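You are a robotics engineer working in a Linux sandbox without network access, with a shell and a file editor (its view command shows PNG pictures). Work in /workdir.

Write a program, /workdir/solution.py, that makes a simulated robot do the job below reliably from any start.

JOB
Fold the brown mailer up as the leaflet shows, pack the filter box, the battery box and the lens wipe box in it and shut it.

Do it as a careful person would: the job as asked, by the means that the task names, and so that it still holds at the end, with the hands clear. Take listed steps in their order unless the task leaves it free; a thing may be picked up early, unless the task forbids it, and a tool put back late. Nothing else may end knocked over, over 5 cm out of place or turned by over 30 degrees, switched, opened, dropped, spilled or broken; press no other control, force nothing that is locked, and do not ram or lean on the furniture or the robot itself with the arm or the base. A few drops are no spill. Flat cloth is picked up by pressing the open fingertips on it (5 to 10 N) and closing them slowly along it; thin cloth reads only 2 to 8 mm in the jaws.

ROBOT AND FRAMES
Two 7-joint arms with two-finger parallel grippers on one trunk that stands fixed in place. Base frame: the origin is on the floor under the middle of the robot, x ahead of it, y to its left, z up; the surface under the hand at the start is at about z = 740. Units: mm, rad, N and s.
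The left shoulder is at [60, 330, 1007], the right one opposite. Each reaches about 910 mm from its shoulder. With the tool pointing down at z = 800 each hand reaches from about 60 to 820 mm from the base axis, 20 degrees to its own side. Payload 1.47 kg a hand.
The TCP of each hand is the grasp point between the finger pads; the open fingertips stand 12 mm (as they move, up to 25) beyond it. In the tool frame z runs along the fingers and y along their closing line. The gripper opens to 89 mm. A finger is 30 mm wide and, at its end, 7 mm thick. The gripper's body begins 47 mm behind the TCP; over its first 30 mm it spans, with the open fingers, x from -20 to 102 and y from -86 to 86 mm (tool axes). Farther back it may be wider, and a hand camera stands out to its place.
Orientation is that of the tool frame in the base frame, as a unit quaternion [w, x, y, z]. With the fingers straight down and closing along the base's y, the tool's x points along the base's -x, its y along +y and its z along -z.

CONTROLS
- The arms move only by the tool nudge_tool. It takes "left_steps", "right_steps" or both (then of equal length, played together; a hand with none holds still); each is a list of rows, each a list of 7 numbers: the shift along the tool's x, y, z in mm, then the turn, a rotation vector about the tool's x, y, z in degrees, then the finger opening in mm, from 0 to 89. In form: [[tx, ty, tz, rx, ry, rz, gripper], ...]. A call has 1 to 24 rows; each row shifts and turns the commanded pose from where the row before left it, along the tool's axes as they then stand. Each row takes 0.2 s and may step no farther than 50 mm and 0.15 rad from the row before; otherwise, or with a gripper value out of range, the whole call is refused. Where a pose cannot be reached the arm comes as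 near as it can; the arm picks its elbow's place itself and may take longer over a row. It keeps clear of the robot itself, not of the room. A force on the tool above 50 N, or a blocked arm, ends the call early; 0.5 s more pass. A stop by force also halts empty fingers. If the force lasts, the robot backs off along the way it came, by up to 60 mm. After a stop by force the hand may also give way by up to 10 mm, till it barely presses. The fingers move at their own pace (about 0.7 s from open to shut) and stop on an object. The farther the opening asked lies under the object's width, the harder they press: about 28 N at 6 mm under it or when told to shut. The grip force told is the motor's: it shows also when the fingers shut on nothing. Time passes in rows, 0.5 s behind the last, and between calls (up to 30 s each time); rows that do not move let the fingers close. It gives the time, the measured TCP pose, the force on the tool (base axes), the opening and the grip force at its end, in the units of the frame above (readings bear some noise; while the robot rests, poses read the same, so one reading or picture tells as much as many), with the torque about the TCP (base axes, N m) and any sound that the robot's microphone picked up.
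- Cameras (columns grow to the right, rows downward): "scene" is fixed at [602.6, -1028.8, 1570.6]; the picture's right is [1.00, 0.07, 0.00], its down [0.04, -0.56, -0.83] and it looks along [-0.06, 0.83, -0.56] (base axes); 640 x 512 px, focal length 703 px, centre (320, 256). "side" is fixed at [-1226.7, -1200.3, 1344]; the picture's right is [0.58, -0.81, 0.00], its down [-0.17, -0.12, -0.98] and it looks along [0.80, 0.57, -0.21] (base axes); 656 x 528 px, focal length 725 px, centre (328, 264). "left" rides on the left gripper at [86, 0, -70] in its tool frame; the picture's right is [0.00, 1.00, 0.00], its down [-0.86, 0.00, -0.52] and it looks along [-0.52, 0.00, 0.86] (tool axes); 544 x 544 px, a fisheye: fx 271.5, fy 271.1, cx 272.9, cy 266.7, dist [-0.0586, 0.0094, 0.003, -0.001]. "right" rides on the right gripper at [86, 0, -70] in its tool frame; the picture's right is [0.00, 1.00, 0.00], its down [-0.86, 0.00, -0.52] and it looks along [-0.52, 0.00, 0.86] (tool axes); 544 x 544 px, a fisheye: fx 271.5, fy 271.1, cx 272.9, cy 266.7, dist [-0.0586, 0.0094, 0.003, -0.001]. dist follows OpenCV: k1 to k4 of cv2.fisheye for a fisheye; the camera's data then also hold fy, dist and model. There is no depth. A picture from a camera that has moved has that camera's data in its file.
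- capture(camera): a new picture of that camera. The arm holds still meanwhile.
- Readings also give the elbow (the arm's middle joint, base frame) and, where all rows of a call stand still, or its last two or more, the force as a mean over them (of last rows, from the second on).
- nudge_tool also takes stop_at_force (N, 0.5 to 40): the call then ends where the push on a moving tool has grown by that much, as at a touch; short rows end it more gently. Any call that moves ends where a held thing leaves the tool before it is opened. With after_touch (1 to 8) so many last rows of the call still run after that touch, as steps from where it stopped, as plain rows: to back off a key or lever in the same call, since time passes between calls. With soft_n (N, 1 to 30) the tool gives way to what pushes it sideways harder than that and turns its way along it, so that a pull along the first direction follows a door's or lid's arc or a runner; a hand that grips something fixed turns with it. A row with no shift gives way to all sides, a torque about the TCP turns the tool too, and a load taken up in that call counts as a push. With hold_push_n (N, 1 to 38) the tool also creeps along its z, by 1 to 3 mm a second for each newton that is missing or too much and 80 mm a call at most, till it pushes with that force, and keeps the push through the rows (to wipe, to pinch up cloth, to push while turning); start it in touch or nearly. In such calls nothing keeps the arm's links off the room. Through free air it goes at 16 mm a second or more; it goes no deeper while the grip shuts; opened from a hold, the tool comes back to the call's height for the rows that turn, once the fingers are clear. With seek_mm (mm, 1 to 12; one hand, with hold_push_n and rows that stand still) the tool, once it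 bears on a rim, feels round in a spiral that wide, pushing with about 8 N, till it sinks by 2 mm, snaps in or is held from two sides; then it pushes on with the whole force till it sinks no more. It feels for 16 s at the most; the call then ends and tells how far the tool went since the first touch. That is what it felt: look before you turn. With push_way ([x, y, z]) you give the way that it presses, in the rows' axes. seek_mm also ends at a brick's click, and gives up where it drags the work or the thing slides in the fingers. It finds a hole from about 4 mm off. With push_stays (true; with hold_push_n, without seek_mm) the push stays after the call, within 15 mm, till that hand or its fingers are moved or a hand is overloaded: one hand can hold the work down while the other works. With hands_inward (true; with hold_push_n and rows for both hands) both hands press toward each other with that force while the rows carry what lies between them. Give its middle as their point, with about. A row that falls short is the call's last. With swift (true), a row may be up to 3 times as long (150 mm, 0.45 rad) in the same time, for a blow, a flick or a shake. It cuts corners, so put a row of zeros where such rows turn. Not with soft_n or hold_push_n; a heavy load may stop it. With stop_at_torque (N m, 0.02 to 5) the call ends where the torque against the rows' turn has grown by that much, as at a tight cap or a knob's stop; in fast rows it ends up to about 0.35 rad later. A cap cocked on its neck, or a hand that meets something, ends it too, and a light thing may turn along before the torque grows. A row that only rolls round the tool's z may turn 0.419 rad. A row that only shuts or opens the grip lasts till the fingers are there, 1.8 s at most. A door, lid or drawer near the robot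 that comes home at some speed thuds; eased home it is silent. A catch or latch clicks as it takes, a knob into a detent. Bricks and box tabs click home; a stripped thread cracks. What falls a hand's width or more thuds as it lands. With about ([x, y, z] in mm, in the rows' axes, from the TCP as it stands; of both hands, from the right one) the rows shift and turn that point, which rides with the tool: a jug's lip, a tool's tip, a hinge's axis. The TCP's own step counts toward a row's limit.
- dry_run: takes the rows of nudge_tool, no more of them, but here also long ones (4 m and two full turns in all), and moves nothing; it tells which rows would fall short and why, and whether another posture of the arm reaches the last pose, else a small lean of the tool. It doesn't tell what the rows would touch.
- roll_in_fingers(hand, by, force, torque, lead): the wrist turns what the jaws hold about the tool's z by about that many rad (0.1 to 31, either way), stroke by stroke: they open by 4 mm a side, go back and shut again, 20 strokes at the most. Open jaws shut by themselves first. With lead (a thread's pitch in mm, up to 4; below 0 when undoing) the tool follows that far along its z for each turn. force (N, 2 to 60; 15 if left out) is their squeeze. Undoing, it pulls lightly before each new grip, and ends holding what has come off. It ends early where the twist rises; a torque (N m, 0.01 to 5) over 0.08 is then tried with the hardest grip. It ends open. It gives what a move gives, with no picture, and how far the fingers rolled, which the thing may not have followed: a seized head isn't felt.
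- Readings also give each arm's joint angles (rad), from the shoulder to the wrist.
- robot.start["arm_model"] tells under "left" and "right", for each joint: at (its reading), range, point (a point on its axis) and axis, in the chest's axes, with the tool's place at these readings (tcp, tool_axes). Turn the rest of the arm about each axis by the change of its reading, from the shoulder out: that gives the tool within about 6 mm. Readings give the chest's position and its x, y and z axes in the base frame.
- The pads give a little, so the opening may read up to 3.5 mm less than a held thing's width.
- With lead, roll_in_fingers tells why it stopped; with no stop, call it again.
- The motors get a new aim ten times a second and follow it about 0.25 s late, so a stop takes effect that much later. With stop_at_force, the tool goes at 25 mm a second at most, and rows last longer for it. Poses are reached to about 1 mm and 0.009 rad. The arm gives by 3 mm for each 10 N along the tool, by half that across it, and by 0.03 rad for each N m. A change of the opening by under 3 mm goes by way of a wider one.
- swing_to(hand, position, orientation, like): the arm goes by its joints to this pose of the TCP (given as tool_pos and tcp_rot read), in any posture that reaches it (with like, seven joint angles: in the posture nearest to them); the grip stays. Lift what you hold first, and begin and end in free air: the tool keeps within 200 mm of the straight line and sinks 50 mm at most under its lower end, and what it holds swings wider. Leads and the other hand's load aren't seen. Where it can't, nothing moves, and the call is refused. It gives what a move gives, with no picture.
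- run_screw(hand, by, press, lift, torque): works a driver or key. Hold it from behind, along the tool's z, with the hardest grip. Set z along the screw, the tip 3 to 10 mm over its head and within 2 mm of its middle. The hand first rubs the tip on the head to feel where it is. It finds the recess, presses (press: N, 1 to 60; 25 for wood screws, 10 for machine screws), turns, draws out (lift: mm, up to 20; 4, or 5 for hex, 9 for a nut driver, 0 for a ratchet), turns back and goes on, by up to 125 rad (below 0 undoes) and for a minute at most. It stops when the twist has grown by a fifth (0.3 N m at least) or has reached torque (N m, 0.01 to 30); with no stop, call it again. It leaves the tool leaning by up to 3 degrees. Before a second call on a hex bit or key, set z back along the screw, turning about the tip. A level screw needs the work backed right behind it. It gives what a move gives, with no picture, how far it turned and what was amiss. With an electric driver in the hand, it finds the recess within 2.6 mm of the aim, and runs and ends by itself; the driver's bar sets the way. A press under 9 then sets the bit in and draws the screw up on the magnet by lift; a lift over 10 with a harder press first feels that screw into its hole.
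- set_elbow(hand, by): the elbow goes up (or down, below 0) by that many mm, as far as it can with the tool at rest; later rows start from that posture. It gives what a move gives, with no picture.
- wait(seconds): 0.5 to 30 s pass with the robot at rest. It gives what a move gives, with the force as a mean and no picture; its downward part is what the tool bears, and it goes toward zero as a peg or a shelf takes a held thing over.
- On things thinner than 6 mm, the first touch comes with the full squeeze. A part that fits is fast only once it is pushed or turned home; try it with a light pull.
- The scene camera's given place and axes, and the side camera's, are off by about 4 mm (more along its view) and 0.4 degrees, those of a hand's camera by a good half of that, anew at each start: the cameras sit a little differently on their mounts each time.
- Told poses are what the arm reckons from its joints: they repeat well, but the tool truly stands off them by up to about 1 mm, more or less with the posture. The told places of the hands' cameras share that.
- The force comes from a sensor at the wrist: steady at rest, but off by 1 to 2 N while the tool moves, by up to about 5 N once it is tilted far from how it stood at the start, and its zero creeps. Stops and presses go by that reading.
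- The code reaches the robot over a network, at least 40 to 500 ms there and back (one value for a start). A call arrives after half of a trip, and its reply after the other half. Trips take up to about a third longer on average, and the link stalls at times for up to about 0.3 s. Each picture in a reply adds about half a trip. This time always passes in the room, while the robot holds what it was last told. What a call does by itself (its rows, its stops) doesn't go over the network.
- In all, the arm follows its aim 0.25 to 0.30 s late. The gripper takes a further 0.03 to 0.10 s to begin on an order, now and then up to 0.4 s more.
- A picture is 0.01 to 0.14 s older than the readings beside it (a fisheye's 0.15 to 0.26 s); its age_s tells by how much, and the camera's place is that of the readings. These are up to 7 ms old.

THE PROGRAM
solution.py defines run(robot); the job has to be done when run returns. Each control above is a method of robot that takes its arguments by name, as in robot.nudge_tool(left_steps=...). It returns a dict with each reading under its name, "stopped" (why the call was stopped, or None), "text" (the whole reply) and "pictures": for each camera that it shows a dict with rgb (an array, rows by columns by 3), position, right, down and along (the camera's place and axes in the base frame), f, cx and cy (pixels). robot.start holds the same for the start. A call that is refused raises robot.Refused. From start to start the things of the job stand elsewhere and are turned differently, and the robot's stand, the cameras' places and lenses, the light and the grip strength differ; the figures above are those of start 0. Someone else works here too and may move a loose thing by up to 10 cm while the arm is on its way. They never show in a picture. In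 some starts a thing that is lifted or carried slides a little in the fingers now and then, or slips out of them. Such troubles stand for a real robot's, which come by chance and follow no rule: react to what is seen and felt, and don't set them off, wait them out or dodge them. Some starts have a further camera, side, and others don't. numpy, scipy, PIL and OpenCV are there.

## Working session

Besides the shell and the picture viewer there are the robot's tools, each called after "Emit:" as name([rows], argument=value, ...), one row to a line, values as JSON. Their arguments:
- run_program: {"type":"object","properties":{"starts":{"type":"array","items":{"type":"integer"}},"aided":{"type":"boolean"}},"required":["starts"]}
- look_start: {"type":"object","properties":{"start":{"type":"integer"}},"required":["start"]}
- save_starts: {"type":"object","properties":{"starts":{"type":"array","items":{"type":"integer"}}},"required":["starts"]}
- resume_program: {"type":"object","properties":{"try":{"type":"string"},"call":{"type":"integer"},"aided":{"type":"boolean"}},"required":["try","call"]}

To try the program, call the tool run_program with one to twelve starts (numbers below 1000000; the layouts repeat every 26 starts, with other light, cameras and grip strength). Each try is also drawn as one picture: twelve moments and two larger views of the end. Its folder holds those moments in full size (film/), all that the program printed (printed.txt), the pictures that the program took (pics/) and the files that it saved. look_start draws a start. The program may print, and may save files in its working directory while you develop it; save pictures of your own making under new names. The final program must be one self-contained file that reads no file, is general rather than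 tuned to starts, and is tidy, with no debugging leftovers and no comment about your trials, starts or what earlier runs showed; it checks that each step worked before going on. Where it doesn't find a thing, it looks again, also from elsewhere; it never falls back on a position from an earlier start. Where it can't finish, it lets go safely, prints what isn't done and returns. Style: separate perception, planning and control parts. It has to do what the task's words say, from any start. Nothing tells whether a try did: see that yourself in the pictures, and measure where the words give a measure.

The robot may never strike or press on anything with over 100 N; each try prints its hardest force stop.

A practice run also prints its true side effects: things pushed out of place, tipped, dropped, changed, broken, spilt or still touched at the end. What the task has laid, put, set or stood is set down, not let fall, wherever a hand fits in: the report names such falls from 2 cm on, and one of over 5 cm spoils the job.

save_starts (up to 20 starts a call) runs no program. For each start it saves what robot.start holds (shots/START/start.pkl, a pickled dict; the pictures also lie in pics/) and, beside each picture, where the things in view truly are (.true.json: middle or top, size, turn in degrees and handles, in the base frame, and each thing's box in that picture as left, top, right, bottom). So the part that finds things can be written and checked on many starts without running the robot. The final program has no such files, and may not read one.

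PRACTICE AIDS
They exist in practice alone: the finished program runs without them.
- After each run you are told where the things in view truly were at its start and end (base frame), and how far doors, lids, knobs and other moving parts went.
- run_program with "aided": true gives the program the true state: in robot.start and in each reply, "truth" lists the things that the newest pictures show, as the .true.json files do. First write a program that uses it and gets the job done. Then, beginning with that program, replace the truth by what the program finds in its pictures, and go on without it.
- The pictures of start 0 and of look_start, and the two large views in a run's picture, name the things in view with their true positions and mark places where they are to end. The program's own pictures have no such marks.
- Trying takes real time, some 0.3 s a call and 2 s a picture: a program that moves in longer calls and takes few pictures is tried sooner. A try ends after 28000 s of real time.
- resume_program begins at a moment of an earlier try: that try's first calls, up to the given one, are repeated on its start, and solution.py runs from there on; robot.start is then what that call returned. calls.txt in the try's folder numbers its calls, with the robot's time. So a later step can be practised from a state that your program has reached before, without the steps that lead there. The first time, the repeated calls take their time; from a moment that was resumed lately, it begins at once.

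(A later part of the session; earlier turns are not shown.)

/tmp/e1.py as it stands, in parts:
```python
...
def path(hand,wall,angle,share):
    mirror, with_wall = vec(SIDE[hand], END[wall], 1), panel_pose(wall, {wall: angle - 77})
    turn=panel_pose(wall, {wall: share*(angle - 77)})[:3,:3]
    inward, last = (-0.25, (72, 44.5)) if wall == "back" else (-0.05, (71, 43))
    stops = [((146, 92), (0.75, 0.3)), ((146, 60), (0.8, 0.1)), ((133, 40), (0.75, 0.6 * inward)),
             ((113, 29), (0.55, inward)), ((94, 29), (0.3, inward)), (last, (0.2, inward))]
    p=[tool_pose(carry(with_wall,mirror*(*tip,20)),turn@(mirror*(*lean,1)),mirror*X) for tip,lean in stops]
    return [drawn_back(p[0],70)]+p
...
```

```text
truly, at the end (base frame, mm): brown mailer middle [492.0, -35.0, 741.0], turned -87.0 degrees; filter box middle [473.0, -31.0, 751.0], turned -87.0 degrees; brown mailer inside top [496.0, -35.0, 743.0], turned -87.0 degrees; battery box middle [505.0, 24.0, 754.0], turned -87.0 degrees; lens wipe box middle [508.0, -85.0, 752.0], turned -86.0 degrees; brown mailer left wall top middle [487.0, 60.0, 805.0], turned to 89.0 degrees (shut 90.0, open 0.0); brown mailer right wall top middle [497.0, -130.0, 805.0], turned to 89.1 degrees (shut 90.0, open 0.0); brown mailer left front ear middle [453.0, 59.0, 772.0], turned to 89.5 degrees (shut 90.0, open 0.0); brown mailer right front ear middle [462.0, -132.0, 772.0], turned to 89.5 degrees (shut 90.0, open 0.0); brown mailer left lid wing middle [490.0, 53.0, 780.0], turned to 87.9 degrees (shut 90.0, open 0.0); brown mailer right lid wing middle [499.0, -122.0, 780.0], turned to 88.0 degrees (shut 90.0, open 0.0); brown mailer lid middle [495.0, -35.0, 804.0], turned to 92.1 degrees (shut 90.0, open 0.0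); brown mailer left outer wall middle [487.0, 64.0, 773.0], turned to 89.6 degrees (shut 90.0, open 0.0); brown mailer left inner wall middle [487.0, 57.0, 774.0], turned to 91.4 degrees (shut 90.0, open 0.0); brown mailer right outer wall middle [497.0, -133.0, 773.0], turned to 89.6 degrees (shut 90.0, open 0.0); brown mailer right inner wall middle [496.0, -127.0, 774.0], turned to 91.1 degrees (shut 90.0, open 0.0)
truly, parts that move: brown mailer front wall turns from 90 (shut) to 0 (open) degrees: 0 at the start, 0 to 136.2 on the way, 88.8 at the end; brown mailer left front ear turns from 90 (shut) to 0 (open) degrees: -0 at the start, -2.3 to 157.3 on the way, 89.5 at the end; brown mailer right inner wall turns from 90 (shut) to 0 (open) degrees: 0 at the start, 0 to 140.1 on the way, 91.1 at the end; brown mailer right wall top turns from 90 (shut) to 0 (open) degrees: 0 at the start, -2.8 to 92.4 on the way, 89.1 at the end; brown mailer right outer wall turns from 90 (shut) to 0 (open) degrees: 0 at the start, -0.1 to 90.5 on the way, 89.6 at the end; brown mailer left outer wall turns from 90 (shut) to 0 (open) degrees: 0 at the start, -0.1 to 90.5 on the way, 89.6 at the end; brown mailer right back ear turns from 90 (shut) to 0 (open) degrees: 0 at the start, -1 to 153.6 on the way, 89.6 at the end; brown mailer right front ear turns from 90 (shut) to 0 (open) degrees: -0 at the start, -0.7 to 156 on the way, 89.5 at the end
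The mailer is folded, packed and shut.

start 206: the program ran to its end; ended at 1378 s after 521 calls; force stops 0; side effects: none; picture: runs/092_start206/film.png
truly, at the start (base frame, mm): brown mailer middle [528.0, 123.0, 741.0], turned -101.0 degrees; filter box middle [428.0, 377.0, 748.0], turned -148.0 degrees; brown mailer inside top [532.0, 122.0, 743.0], turned -101.0 degrees; battery box middle [534.0, -187.0, 751.0], turned -145.0 degrees; lens wipe box middle [751.0, -177.0, 749.0], turned 96.0 degrees; brown mailer right inner wall middle [489.0, -73.0, 741.0], turned to 0.0 degrees (shut 90.0, open 0.0); brown mailer right wall top middle [496.0, -39.0, 741.0], turned to 0.0 degrees (shut 90.0, open 0.0); brown mailer left front ear middle [462.0, 261.0, 741.0], turned to -0.0 degrees (shut 90.0, open 0.0); brown mailer right outer wall middle [503.0, -5.0, 741.0], turned to 0.0 degrees (shut 90.0, open 0.0); brown mailer left wall top middle [560.0, 284.0, 741.0], turned to 0.0 degrees (shut 90.0, open 0.0); brown mailer right front ear middle [414.0, 20.0, 741.0], turned to -0.0 degrees (shut 90.0, open 0.0); brown mailer left inner wall middle [567.0, 318.0, 741.0], turned to 0.0 degrees (shut 90.0, open 0.0); brown mailer left outer wall middle [553.0, 250.0, 741.0], turned to 0.0 degrees (shut 90.0, open 0.0); brown mailer right back ear middle [594.0, -15.0, 741.0], turned to 0.0 degrees (shut 90.0, open 0.0); brown mailer front wall middle [437.0, 141.0, 741.0], turned to 0.0 degrees (shut 90.0, open 0.0); brown mailer left back ear middle [642.0, 225.0, 741.0], turned to 0.0 degrees (shut 90.0, open 0.0)
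truly, at the end (base frame, mm): brown mailer middle [484.0, -28.0, 741.0], turned -85.0 degrees; filter box middle [471.0, -24.0, 751.0], turned 95.0 degrees; brown mailer inside top [488.0, -28.0, 743.0], turned -85.0 degrees; battery box middle [497.0, 32.0, 754.0], turned -85.0 degrees; lens wipe box middle [507.0, -78.0, 752.0], turned -84.0 degrees; brown mailer left wall top middle [475.0, 67.0, 805.0], turned to 89.4 degrees (shut 90.0, open 0.0); brown mailer right wall top middle [493.0, -123.0, 805.0], turned to 89.0 degrees (shut 90.0, open 0.0); brown mailer left front ear middle [440.0, 63.0, 772.0], turned to 89.5 degrees (shut 90.0, open 0.0); brown mailer left lid wing middle [476.0, 59.0, 781.0], turned to 87.9 degrees (shut 90.0, open 0.0); brown mailer right front ear middle [458.0, -126.0, 772.0], turned to 89.5 degrees (shut 90.0, open 0.0); brown mailer lid middle [485.0, -28.0, 804.0], turned to 89.8 degrees (shut 90.0, open 0.0); brown mailer right lid wing middle [492.0, -116.0, 781.0], turned to 87.9 degrees (shut 90.0, open 0.0); brown mailer left outer wall middle [475.0, 70.0, 773.0], turned to 89.6 degrees (shut 90.0, open 0.0); brown mailer left inner wall middle [475.0, 63.0, 774.0], turned to 91.0 degrees (shut 90.0, open 0.0); brown mailer right inner wall middle [492.0, -120.0, 774.0], turned to 91.4 degrees (shut 90.0, open 0.0); brown mailer right outer wall middle [493.0, -126.0, 773.0], turned to 89.6 degrees (shut 90.0, open 0.0)
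truly, parts that move: brown mailer right inner wall turns from 90 (shut) to 0 (open) degrees: 0 at the start, 0 to 140.7 on the way, 91.4 at the end; brown mailer right wall top turns from 90 (shut) to 0 (open) degrees: 0 at the start, -2.7 to 93.6 on the way, 89 at the end; brown mailer left front ear turns from 90 (shut) to 0 (open) degrees: -0 at the start, -1.6 to 152.2 on the way, 89.5 at the end; brown mailer right outer wall turns from 90 (shut) to 0 (open) degrees: 0 at the start, -0.1 to 90.5 on the way, 89.6 at the end; brown mailer left wall top turns from 90 (shut) to 0 (open) degrees: 0 at the start, -2.6 to 93.1 on the way, 89.4 at the end; brown mailer right front ear turns from 90 (shut) to 0 (open) degrees: -0 at the start, -0.4 to 154.4 on the way, 89.5 at the end; brown mailer left inner wall turns from 90 (shut) to 0 (open) degrees: 0 at the start, 0 to 140.5 on the way, 91 at the end; brown mailer left outer wall turns from 90 (shut) to 0 (open) degrees: 0 at the start, 0 to 90.5 on the way, 89.6 at the end
Trying again: a move was stopped: stopped in row 7 (right hand): the held thing left the tool; the commanded pose is now the measured one.
Trying again: a move was stopped: stopped in row 13 (right hand): the held thing left the tool; the commanded pose is now the measured one.
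The mailer is folded, packed and shut.

start 207: the program ran to its end; ended at 1289 s after 455 calls; force stops 0; side effects: none; picture: runs/092_start207/film.png
truly, at the start (base frame, mm): brown mailer middle [516.0, 67.0, 741.0], turned -93.0 degrees; filter box middle [427.0, 417.0, 748.0], turned 165.0 degrees; brown mailer inside top [520.0, 67.0, 743.0], turned -93.0 degrees; battery box middle [381.0, -202.0, 751.0], turned -41.0 degrees; lens wipe box middle [605.0, -268.0, 749.0], turned -57.0 degrees; brown mailer left outer wall middle [523.0, 197.0, 741.0], turned to 0.0 degrees (shut 90.0, open 0.0); brown mailer left wall top middle [525.0, 232.0, 741.0], turned to 0.0 degrees (shut 90.0, open 0.0); brown mailer left front ear middle [431.0, 194.0, 741.0], turned to -0.0 degrees (shut 90.0, open 0.0); brown mailer left inner wall middle [526.0, 266.0, 741.0], turned to 0.0 degrees (shut 90.0, open 0.0); brown mailer left back ear middle [614.0, 185.0, 741.0], turned to 0.0 degrees (shut 90.0, open 0.0); brown mailer front wall middle [423.0, 72.0, 741.0], turned to 0.0 degrees (shut 90.0, open 0.0); brown mailer right inner wall middle [506.0, -132.0, 741.0], turned to 0.0 degrees (shut 90.0, open 0.0); brown mailer right wall top middle [508.0, -97.0, 741.0], turned to 0.0 degrees (shut 90.0, open 0.0); brown mailer back wall middle [609.0, 63.0, 741.0], turned to -0.0 degrees (shut 90.0, open 0.0); brown mailer right front ear middle [418.0, -50.0, 741.0], turned to -0.0 degrees (shut 90.0, open 0.0); brown mailer right outer wall middle [509.0, -62.0, 741.0], turned to 0.0 degrees (shut 90.0, open 0.0)
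truly, at the end (base frame, mm): brown mailer middle [497.0, -29.0, 741.0], turned -87.0 degrees; filter box middle [479.0, -25.0, 751.0], turned 3.0 degrees; brown mailer inside top [501.0, -28.0, 743.0], turned -87.0 degrees; battery box middle [510.0, 31.0, 754.0], turned -87.0 degrees; brown mailer left wall top middle [491.0, 66.0, 805.0], turned to 88.3 degrees (shut 90.0, open 0.0); brown mailer right wall top middle [502.0, -124.0, 805.0], turned to 89.2 degrees (shut 90.0, open 0.0); brown mailer left front ear middle [457.0, 64.0, 771.0], turned to 89.6 degrees (shut 90.0, open 0.0); brown mailer left lid wing middle [492.0, 59.0, 781.0], turned to 87.9 degrees (shut 90.0, open 0.0); brown mailer right front ear middle [469.0, -126.0, 771.0], turned to 89.6 degrees (shut 90.0, open 0.0); brown mailer right lid wing middle [503.0, -116.0, 781.0], turned to 87.9 degrees (shut 90.0, open 0.0); brown mailer lid middle [498.0, -29.0, 804.0], turned to 90.7 degrees (shut 90.0, open 0.0); brown mailer left outer wall middle [491.0, 70.0, 773.0], turned to 89.6 degrees (shut 90.0, open 0.0); brown mailer left inner wall middle [491.0, 63.0, 774.0], turned to 92.1 degrees (shut 90.0, open 0.0); brown mailer right outer wall middle [503.0, -127.0, 773.0], turned to 89.6 degrees (shut 90.0, open 0.0); brown mailer right inner wall middle [502.0, -120.0, 774.0], turned to 91.2 degrees (shut 90.0, open 0.0); brown mailer tuck flap middle [439.0, -32.0, 775.0], turned to 88.9 degrees (shut 90.0, open 0.0)
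truly, parts that move: brown mailer left outer wall turns from 90 (shut) to 0 (open) degrees: 0 at the start, -0.1 to 90.5 on the way, 89.6 at the end; brown mailer left wall top turns from 90 (shut) to 0 (open) degrees: 0 at the start, -1.5 to 90.7 on the way, 88.3 at the end; brown mailer left front ear turns from 90 (shut) to 0 (open) degrees: -0 at the start, -1.8 to 153 on the way, 89.6 at the end; brown mailer left inner wall turns from 90 (shut) to 0 (open) degrees: 0 at the start, 0 to 139.6 on the way, 92.1 at the end; brown mailer left back ear turns from 90 (shut) to 0 (open) degrees: 0 at the start, -1.3 to 153.8 on the way, 89.5 at the end; brown mailer front wall turns from 90 (shut) to 0 (open) degrees: 0 at the start, 0 to 135.7 on the way, 90.5 at the end; brown mailer right inner wall turns from 90 (shut) to 0 (open) degrees: 0 at the start, 0 to 140 on the way, 91.2 at the end; brown mailer right wall top turns from 90 (shut) to 0 (open) degrees: 0 at the start, -2.7 to 93.5 on the way, 89.2 at the end
The mailer is folded, packed and shut.

start 208: the program ran to its end; ended at 1269 s after 463 calls; force stops 0; side effects: none; picture: runs/092_start208/film.png
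truly, at the start (base frame, mm): brown mailer middle [542.0, 38.0, 741.0], turned 58.0 degrees; filter box middle [543.0, 368.0, 748.0], turned 162.0 degrees; brown mailer inside top [539.0, 40.0, 743.0], turned 58.0 degrees; battery box middle [497.0, -263.0, 751.0], turned 1.0 degrees; lens wipe box middle [636.0, -229.0, 749.0], turned 21.0 degrees; brown mailer right lid wing middle [445.0, 230.0, 741.0], turned to 0.0 degrees (shut 90.0, open 0.0); brown mailer right back ear middle [530.0, 190.0, 741.0], turned to 0.0 degrees (shut 90.0, open 0.0); brown mailer left inner wall middle [435.0, -130.0, 741.0], turned to 0.0 degrees (shut 90.0, open 0.0); brown mailer left wall top middle [454.0, -101.0, 741.0], turned to 0.0 degrees (shut 90.0, open 0.0); brown mailer left outer wall middle [472.0, -72.0, 741.0], turned to 0.0 degrees (shut 90.0, open 0.0); brown mailer lid middle [386.0, 137.0, 741.0], turned to -0.0 degrees (shut 90.0, open 0.0); brown mailer left front ear middle [554.0, -115.0, 741.0], turned to -0.0 degrees (shut 90.0, open 0.0); brown mailer left back ear middle [399.0, -16.0, 741.0], turned to 0.0 degrees (shut 90.0, open 0.0); brown mailer back wall middle [463.0, 88.0, 741.0], turned to -0.0 degrees (shut 90.0, open 0.0); brown mailer tuck flap middle [312.0, 184.0, 741.0], turned to -0.0 degrees (shut 90.0, open 0.0); brown mailer right outer wall middle [612.0, 148.0, 741.0], turned to 0.0 degrees (shut 90.0, open 0.0)
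truly, at the end (base frame, mm): brown mailer middle [492.0, -32.0, 741.0], turned -84.0 degrees; filter box middle [471.0, -32.0, 751.0], turned 97.0 degrees; brown mailer inside top [496.0, -32.0, 743.0], turned -84.0 degrees; battery box middle [499.0, 28.0, 754.0], turned 96.0 degrees; lens wipe box middle [507.0, -83.0, 752.0], turned 97.0 degrees; brown mailer left wall top middle [481.0, 62.0, 805.0], turned to 89.6 degrees (shut 90.0, open 0.0); brown mailer right wall top middle [502.0, -127.0, 805.0], turned to 90.2 degrees (shut 90.0, open 0.0); brown mailer left front ear middle [447.0, 58.0, 772.0], turned to 89.5 degrees (shut 90.0, open 0.0); brown mailer left lid wing middle [484.0, 55.0, 781.0], turned to 87.9 degrees (shut 90.0, open 0.0); brown mailer right front ear middle [468.0, -131.0, 772.0], turned to 89.5 degrees (shut 90.0, open 0.0); brown mailer lid middle [494.0, -32.0, 804.0], turned to 91.3 degrees (shut 90.0, open 0.0); brown mailer left outer wall middle [481.0, 66.0, 773.0], turned to 89.6 degrees (shut 90.0, open 0.0); brown mailer left inner wall middle [481.0, 59.0, 774.0], turned to 90.8 degrees (shut 90.0, open 0.0); brown mailer right lid wing middle [503.0, -119.0, 781.0], turned to 87.9 degrees (shut 90.0, open 0.0); brown mailer right outer wall middle [503.0, -130.0, 773.0], turned to 89.6 degrees (shut 90.0, open 0.0); brown mailer right inner wall middle [502.0, -124.0, 773.0], turned to 90.2 degrees (shut 90.0, open 0.0)
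truly, parts that move: brown mailer right lid wing turns from 90 (shut) to 0 (open) degrees: 0 at the start, -3 to 89.1 on the way, 87.9 at the end; brown mailer right back ear turns from 90 (shut) to 0 (open) degrees: 0 at the start, -1.1 to 153.6 on the way, 89.6 at the end; brown mailer left inner wall turns from 90 (shut) to 0 (open) degrees: 0 at the start, 0 to 140.4 on the way, 90.8 at the end; brown mailer left wall top turns from 90 (shut) to 0 (open) degrees: 0 at the start, -2.8 to 91.5 on the way, 89.6 at the end; brown mailer left outer wall turns from 90 (shut) to 0 (open) degrees: 0 at the start, -0.4 to 90.5 on the way, 89.6 at the end; brown mailer lid turns from 90 (shut) to 0 (open) degrees: -0 at the start, -1.3 to 91.3 on the way, 91.3 at the end; brown mailer left front ear turns from 90 (shut) to 0 (open) degrees: -0 at the start, -2.1 to 156.4 on the way, 89.5 at the end; brown mailer left back ear turns from 90 (shut) to 0 (open) degrees: 0 at the start, -1.2 to 154.5 on the way, 89.5 at the end
Trying again: the lens wipe box slipped out.
The mailer is folded, packed and shut.

start 209: the program ran to its end; ended at 1138 s after 460 calls; force stops 0; side effects: none; picture: runs/092_start209/film.png
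truly, at the start (base frame, mm): brown mailer middle [494.0, 91.0, 741.0], turned -98.0 degrees; filter box middle [418.0, 334.0, 748.0], turned -179.0 degrees; brown mailer inside top [498.0, 91.0, 743.0], turned -98.0 degrees; battery box middle [653.0, -288.0, 751.0], turned 57.0 degrees; lens wipe box middle [495.0, -235.0, 749.0], turned -75.0 degrees; brown mailer left front ear middle [420.0, 225.0, 741.0], turned to -0.0 degrees (shut 90.0, open 0.0); brown mailer front wall middle [402.0, 104.0, 741.0], turned to 0.0 degrees (shut 90.0, open 0.0); brown mailer left outer wall middle [512.0, 220.0, 741.0], turned to 0.0 degrees (shut 90.0, open 0.0); brown mailer left wall top middle [516.0, 255.0, 741.0], turned to 0.0 degrees (shut 90.0, open 0.0); brown mailer left inner wall middle [521.0, 289.0, 741.0], turned to 0.0 degrees (shut 90.0, open 0.0); brown mailer right inner wall middle [467.0, -106.0, 741.0], turned to 0.0 degrees (shut 90.0, open 0.0); brown mailer right wall top middle [472.0, -72.0, 741.0], turned to 0.0 degrees (shut 90.0, open 0.0); brown mailer right outer wall middle [476.0, -37.0, 741.0], turned to 0.0 degrees (shut 90.0, open 0.0); brown mailer left back ear middle [601.0, 200.0, 741.0], turned to 0.0 degrees (shut 90.0, open 0.0); brown mailer right front ear middle [387.0, -18.0, 741.0], turned to -0.0 degrees (shut 90.0, open 0.0); brown mailer back wall middle [586.0, 79.0, 741.0], turned to -0.0 degrees (shut 90.0, open 0.0)
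truly, at the end (base frame, mm): brown mailer middle [503.0, -25.0, 741.0], turned -86.0 degrees; filter box middle [483.0, -24.0, 751.0], turned 4.0 degrees; brown mailer inside top [507.0, -24.0, 743.0], turned -86.0 degrees; battery box middle [509.0, 34.0, 754.0], turned 94.0 degrees; brown mailer left wall top middle [496.0, 70.0, 805.0], turned to 88.9 degrees (shut 90.0, open 0.0); brown mailer right wall top middle [510.0, -120.0, 805.0], turned to 90.2 degrees (shut 90.0, open 0.0); brown mailer left lid wing middle [496.0, 63.0, 782.0], turned to 87.9 degrees (shut 90.0, open 0.0); brown mailer left front ear middle [462.0, 68.0, 771.0], turned to 89.6 degrees (shut 90.0, open 0.0); brown mailer right front ear middle [476.0, -122.0, 771.0], turned to 89.5 degrees (shut 90.0, open 0.0); brown mailer lid middle [504.0, -25.0, 805.0], turned to 89.2 degrees (shut 90.0, open 0.0); brown mailer right lid wing middle [509.0, -112.0, 782.0], turned to 88.4 degrees (shut 90.0, open 0.0); brown mailer left outer wall middle [495.0, 73.0, 773.0], turned to 89.6 degrees (shut 90.0, open 0.0); brown mailer left inner wall middle [496.0, 67.0, 774.0], turned to 91.5 degrees (shut 90.0, open 0.0); brown mailer right outer wall middle [510.0, -123.0, 773.0], turned to 89.6 degrees (shut 90.0, open 0.0); brown mailer right inner wall middle [509.0, -116.0, 773.0], turned to 89.7 degrees (shut 90.0, open 0.0); brown mailer tuck flap middle [445.0, -29.0, 778.0], turned to 90.4 degrees (shut 90.0, open 0.0)
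truly, parts that move: brown mailer left front ear turns from 90 (shut) to 0 (open) degrees: -0 at the start, -2.6 to 154.2 on the way, 89.6 at the end; brown mailer front wall turns from 90 (shut) to 0 (open) degrees: 0 at the start, 0 to 136.5 on the way, 90.5 at the end; brown mailer left outer wall turns from 90 (shut) to 0 (open) degrees: 0 at the start, -1.1 to 90.5 on the way, 89.6 at the end; brown mailer left wall top turns from 90 (shut) to 0 (open) degrees: 0 at the start, -2.8 to 91.4 on the way, 88.9 at the end; brown mailer left inner wall turns from 90 (shut) to 0 (open) degrees: 0 at the start, 0 to 139.9 on the way, 91.5 at the end; brown mailer right inner wall turns from 90 (shut) to 0 (open) degrees: 0 at the start, -0.1 to 140.1 on the way, 89.7 at the end; brown mailer right wall top turns from 90 (shut) to 0 (open) degrees: 0 at the start, -2.9 to 93.3 on the way, 90.2 at the end; brown mailer right outer wall turns from 90 (shut) to 0 (open) degrees: 0 at the start, 0 to 90.5 on the way, 89.6 at the end
The mailer is folded, packed and shut.

start 210: the program ran to its end; ended at 1303 s after 488 calls; force stops 0; side effects: none; picture: runs/092_start210/film.png
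truly, at the start (base frame, mm): brown mailer middle [610.0, -15.0, 741.0], turned 24.0 degrees; filter box middle [514.0, 443.0, 748.0], turned 95.0 degrees; brown mailer inside top [608.0, -12.0, 743.0], turned 24.0 degrees; battery box middle [435.0, -276.0, 751.0], turned -68.0 degrees; lens wipe box middle [650.0, -242.0, 749.0], turned -13.0 degrees; brown mailer left lid wing middle [434.0, 110.0, 741.0], turned to 0.0 degrees (shut 90.0, open 0.0); brown mailer lid middle [536.0, 154.0, 741.0], turned to -0.0 degrees (shut 90.0, open 0.0); brown mailer tuck flap middle [501.0, 234.0, 741.0], turned to -0.0 degrees (shut 90.0, open 0.0); brown mailer left back ear middle [461.0, 20.0, 741.0], turned to 0.0 degrees (shut 90.0, open 0.0); brown mailer back wall middle [573.0, 70.0, 741.0], turned to -0.0 degrees (shut 90.0, open 0.0); brown mailer left inner wall middle [427.0, -95.0, 741.0], turned to 0.0 degrees (shut 90.0, open 0.0); brown mailer right lid wing middle [637.0, 199.0, 741.0], turned to 0.0 degrees (shut 90.0, open 0.0); brown mailer left wall top middle [459.0, -81.0, 741.0], turned to 0.0 degrees (shut 90.0, open 0.0); brown mailer left outer wall middle [491.0, -67.0, 741.0], turned to 0.0 degrees (shut 90.0, open 0.0); brown mailer right back ear middle [685.0, 118.0, 741.0], turned to 0.0 degrees (shut 90.0, open 0.0); brown mailer left front ear middle [535.0, -148.0, 741.0], turned to -0.0 degrees (shut 90.0, open 0.0)
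truly, at the end (base frame, mm): brown mailer middle [497.0, -30.0, 741.0], turned -83.0 degrees; filter box middle [481.0, -26.0, 751.0], turned 7.0 degrees; brown mailer inside top [501.0, -30.0, 743.0], turned -83.0 degrees; battery box middle [512.0, 31.0, 754.0], turned 97.0 degrees; lens wipe box middle [520.0, -81.0, 752.0], turned 99.0 degrees; brown mailer left wall top middle [486.0, 64.0, 805.0], turned to 89.0 degrees (shut 90.0, open 0.0); brown mailer right wall top middle [508.0, -125.0, 805.0], turned to 90.1 degrees (shut 90.0, open 0.0); brown mailer left front ear middle [452.0, 60.0, 772.0], turned to 89.5 degrees (shut 90.0, open 0.0); brown mailer left lid wing middle [487.0, 57.0, 780.0], turned to 88.0 degrees (shut 90.0, open 0.0); brown mailer right front ear middle [474.0, -128.0, 772.0], turned to 89.5 degrees (shut 90.0, open 0.0); brown mailer lid middle [498.0, -30.0, 804.0], turned to 90.3 degrees (shut 90.0, open 0.0); brown mailer right lid wing middle [508.0, -117.0, 780.0], turned to 87.9 degrees (shut 90.0, open 0.0); brown mailer left outer wall middle [486.0, 68.0, 773.0], turned to 89.6 degrees (shut 90.0, open 0.0); brown mailer left inner wall middle [486.0, 61.0, 774.0], turned to 91.4 degrees (shut 90.0, open 0.0); brown mailer right outer wall middle [509.0, -128.0, 773.0], turned to 89.6 degrees (shut 90.0, open 0.0); brown mailer right inner wall middle [508.0, -121.0, 773.0], turned to 90.3 degrees (shut 90.0, open 0.0)
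truly, parts that move: brown mailer left lid wing turns from 90 (shut) to 0 (open) degrees: 0 at the start, -0.5 to 89.7 on the way, 88 at the end; brown mailer lid turns from 90 (shut) to 0 (open) degrees: -0 at the start, -2.4 to 90.3 on the way, 90.3 at the end; brown mailer tuck flap turns from 90 (shut) to 0 (open) degrees: -0 at the start, -0.3 to 105.4 on the way, 89.3 at the end; brown mailer left back ear turns from 90 (shut) to 0 (open) degrees: 0 at the start, -1.2 to 153.8 on the way, 89.6 at the end; brown mailer back wall turns from 90 (shut) to 0 (open) degrees: -0 at the start, -0.1 to 136.3 on the way, 90.6 at the end; brown mailer left inner wall turns from 90 (shut) to 0 (open) degrees: 0 at the start, 0 to 140.9 on the way, 91.4 at the end; brown mailer right lid wing turns from 90 (shut) to 0 (open) degrees: 0 at the start, -2.9 to 88.8 on the way, 87.9 at the end; brown mailer left wall top turns from 90 (shut) to 0 (open) degrees: 0 at the start, -2.4 to 90.7 on the way, 89 at the end
The mailer is folded, packed and shut.

start 211: the program ran to its end; ended at 1172 s after 460 calls; force stops 0; side effects: none; picture: runs/092_start211/film.png
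truly, at the start (base frame, mm): brown mailer middle [553.0, -239.0, 741.0], turned -105.0 degrees; filter box middle [466.0, 208.0, 748.0], turned -120.0 degrees; brown mailer inside top [557.0, -240.0, 743.0], turned -105.0 degrees; battery box middle [433.0, -475.0, 751.0], turned -110.0 degrees; lens wipe box middle [618.0, -503.0, 749.0], turned 74.0 degrees; brown mailer right inner wall middle [502.0, -432.0, 741.0], turned to 0.0 degrees (shut 90.0, open 0.0); brown mailer right wall top middle [510.0, -398.0, 741.0], turned to 0.0 degrees (shut 90.0, open 0.0); brown mailer right outer wall middle [519.0, -365.0, 741.0], turned to 0.0 degrees (shut 90.0, open 0.0); brown mailer right front ear middle [433.0, -334.0, 741.0], turned to -0.0 degrees (shut 90.0, open 0.0); brown mailer left front ear middle [496.0, -97.0, 741.0], turned to -0.0 degrees (shut 90.0, open 0.0); brown mailer right back ear middle [610.0, -381.0, 741.0], turned to 0.0 degrees (shut 90.0, open 0.0); brown mailer left wall top middle [596.0, -80.0, 741.0], turned to 0.0 degrees (shut 90.0, open 0.0); brown mailer left inner wall middle [605.0, -47.0, 741.0], turned to 0.0 degrees (shut 90.0, open 0.0); brown mailer left outer wall middle [587.0, -114.0, 741.0], turned to 0.0 degrees (shut 90.0, open 0.0); brown mailer front wall middle [464.0, -215.0, 741.0], turned to 0.0 degrees (shut 90.0, open 0.0); brown mailer right lid wing middle [704.0, -394.0, 741.0], turned to 0.0 degrees (shut 90.0, open 0.0)
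truly, at the end (base frame, mm): brown mailer middle [469.0, -109.0, 741.0], turned -89.0 degrees; filter box middle [456.0, -105.0, 751.0], turned -88.0 degrees; brown mailer inside top [473.0, -109.0, 743.0], turned -89.0 degrees; battery box middle [486.0, -51.0, 754.0], turned -89.0 degrees; lens wipe box middle [487.0, -165.0, 752.0], turned -84.0 degrees; brown mailer left wall top middle [467.0, -14.0, 805.0], turned to 88.4 degrees (shut 90.0, open 0.0); brown mailer right wall top middle [471.0, -205.0, 805.0], turned to 90.3 degrees (shut 90.0, open 0.0); brown mailer left front ear middle [433.0, -15.0, 771.0], turned to 89.6 degrees (shut 90.0, open 0.0); brown mailer right front ear middle [437.0, -205.0, 771.0], turned to 89.6 degrees (shut 90.0, open 0.0); brown mailer left lid wing middle [468.0, -22.0, 781.0], turned to 87.9 degrees (shut 90.0, open 0.0); brown mailer right lid wing middle [472.0, -197.0, 781.0], turned to 87.9 degrees (shut 90.0, open 0.0); brown mailer lid middle [471.0, -109.0, 804.0], turned to 90.3 degrees (shut 90.0, open 0.0); brown mailer left outer wall middle [467.0, -11.0, 773.0], turned to 89.6 degrees (shut 90.0, open 0.0); brown mailer left inner wall middle [467.0, -18.0, 774.0], turned to 92.0 degrees (shut 90.0, open 0.0); brown mailer right outer wall middle [471.0, -208.0, 773.0], turned to 89.6 degrees (shut 90.0, open 0.0); brown mailer right inner wall middle [471.0, -201.0, 773.0], turned to 90.1 degrees (shut 90.0, open 0.0)
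truly, parts that move: brown mailer right inner wall turns from 90 (shut) to 0 (open) degrees: 0 at the start, 0 to 139.8 on the way, 90.1 at the end; brown mailer right wall top turns from 90 (shut) to 0 (open) degrees: 0 at the start, -2.9 to 93.8 on the way, 90.3 at the end; brown mailer right outer wall turns from 90 (shut) to 0 (open) degrees: 0 at the start, 0 to 90.5 on the way, 89.6 at the end; brown mailer right front ear turns from 90 (shut) to 0 (open) degrees: -0 at the start, -0.7 to 156.4 on the way, 89.6 at the end; brown mailer left front ear turns from 90 (shut) to 0 (open) degrees: -0 at the start, -2.2 to 156.9 on the way, 89.6 at the end; brown mailer right back ear turns from 90 (shut) to 0 (open) degrees: 0 at the start, -0.8 to 155.3 on the way, 89.5 at the end; brown mailer left wall top turns from 90 (shut) to 0 (open) degrees: 0 at the start, -2.6 to 90.7 on the way, 88.4 at the end; brown mailer left inner wall turns from 90 (shut) to 0 (open) degrees: 0 at the start, 0 to 140.6 on the way, 92 at the end
The mailer is folded, packed and shut.
```

View /workdir/runs/092_start200/film.png

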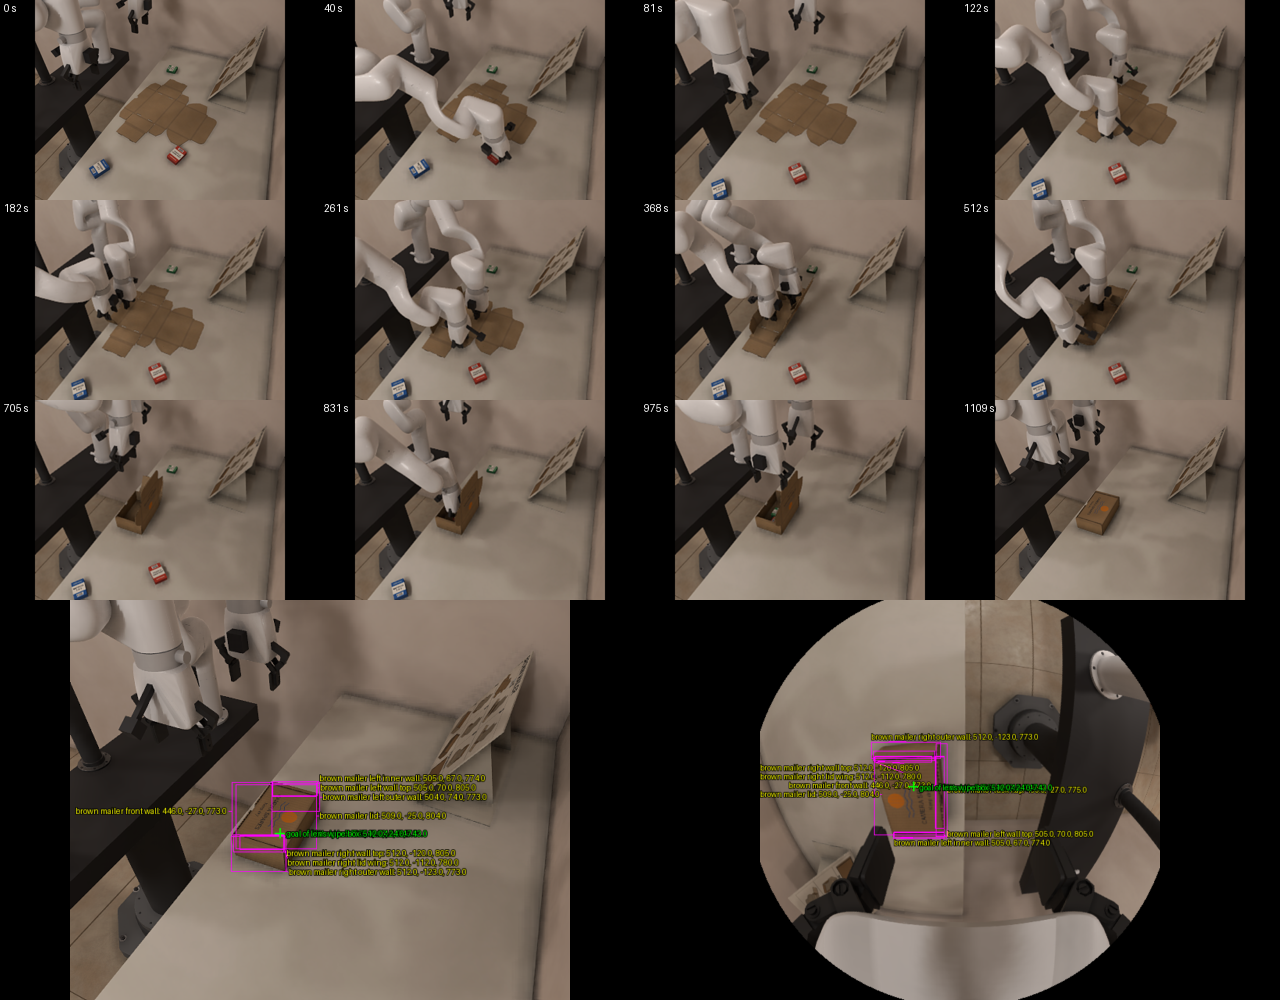

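View /workdir/runs/092_start209/film.png

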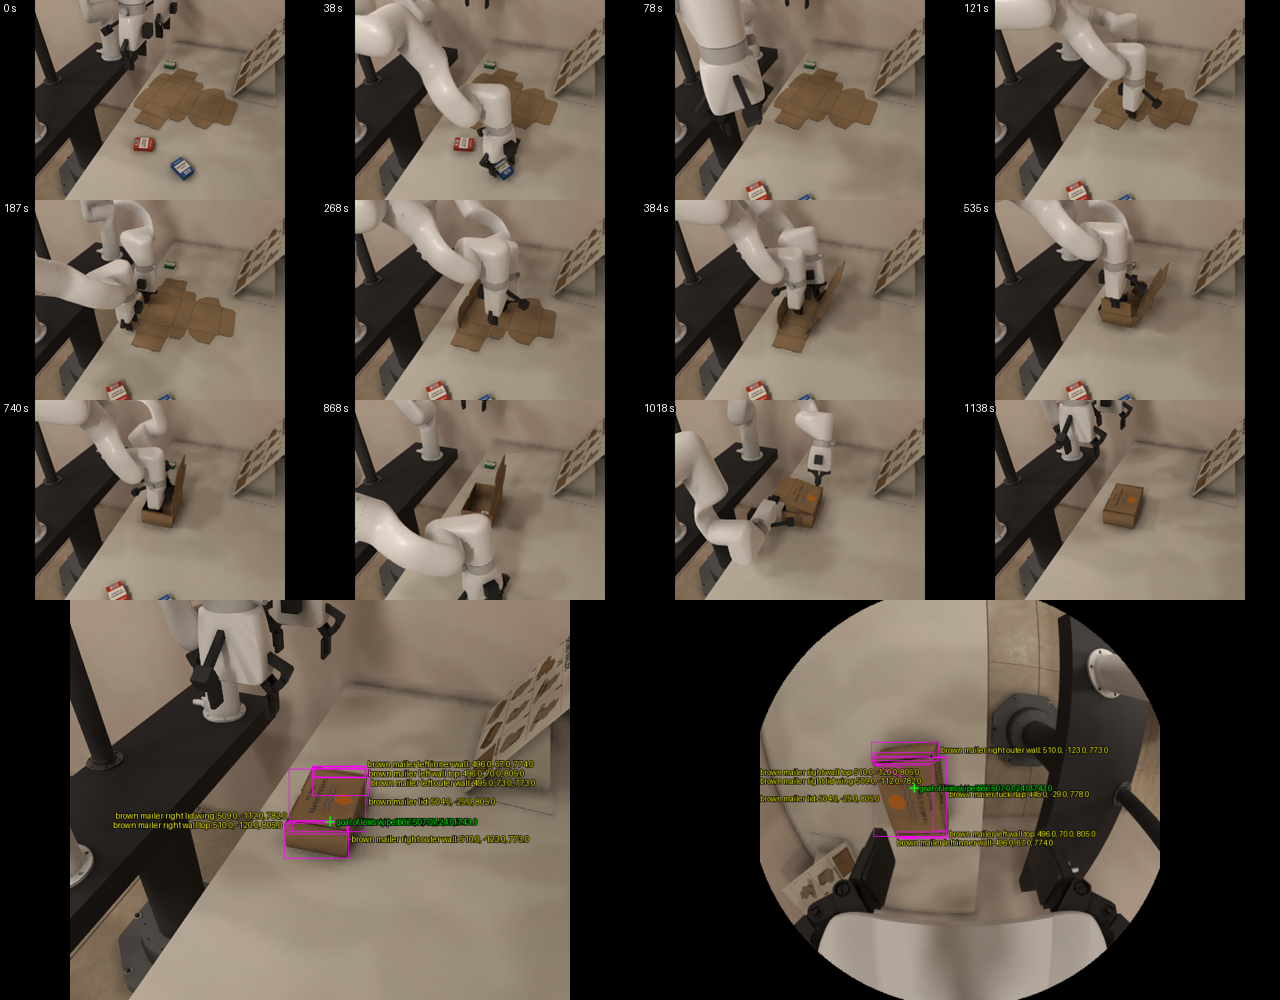

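```bash
cd /workdir && ls runs/092_start200 runs/092_start200/film; ls runs/092_start200/pics | wc -l; ls runs/092_start200/pics | tail -20; cat runs/092_start200/printed.txt
```

```text
runs/092_start200:
calls.txt
film
film.png
pics
printed.txt
solution.py

runs/092_start200/film:
00_0s.png
01_40s.png
02_81s.png
03_122s.png
04_182s.png
05_261s.png
06_368s.png
07_512s.png
08_705s.png
09_831s.png
10_975s.png
11_1109s.png
96
401_right.json
401_right.png
421_left.json
421_left.png
422_right.json
422_right.png
427_left.json
427_left.png
441_left.json
441_left.png
442_right.json
442_right.png
476_left.json
476_left.png
477_right.json
477_right.png
507_left.json
507_left.png
508_right.json
508_right.png
The mailer is folded, packed and shut.
```

```bash
cd /workdir && cat > /tmp/mont.py <<'E'
import sys,glob,os
from PIL import Image,ImageDraw
run=sys.argv[1]
ds=sorted(glob.glob(f'runs/{run}_start*'))
for tag,idx in (('packed',-3),):
    W=Image.new('RGB',(4*400,3*400))
    for i,d in enumerate(ds):
        ps=sorted(glob.glob(d+'/pics/*_right.png'))
        p=ps[idx]
        im=Image.open(p).crop((110,60,430,380)).resize((400,400))
        ImageDraw.Draw(im).text((4,4),d[-3:]+' '+os.path.basename(p),fill=(255,255,0))
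        W.paste(im,(400*(i%4),400*(i//4)))
    W.save(f'/tmp/m_{tag}.png')
W=Image.new('RGB',(4*400,3*320))
for i,d in enumerate(ds):
    p=sorted(glob.glob(d+'/film/*'))[-1]
    im=Image.open(p).resize((400,320))
    ImageDraw.Draw(im).text((4,4),d[-3:],fill=(255,255,0))
    W.paste(im,(400*(i%4),320*(i//4)))
W.save('/tmp/m_end.png')
E
python3 /tmp/mont.py 092
```

```text
(no output)
```

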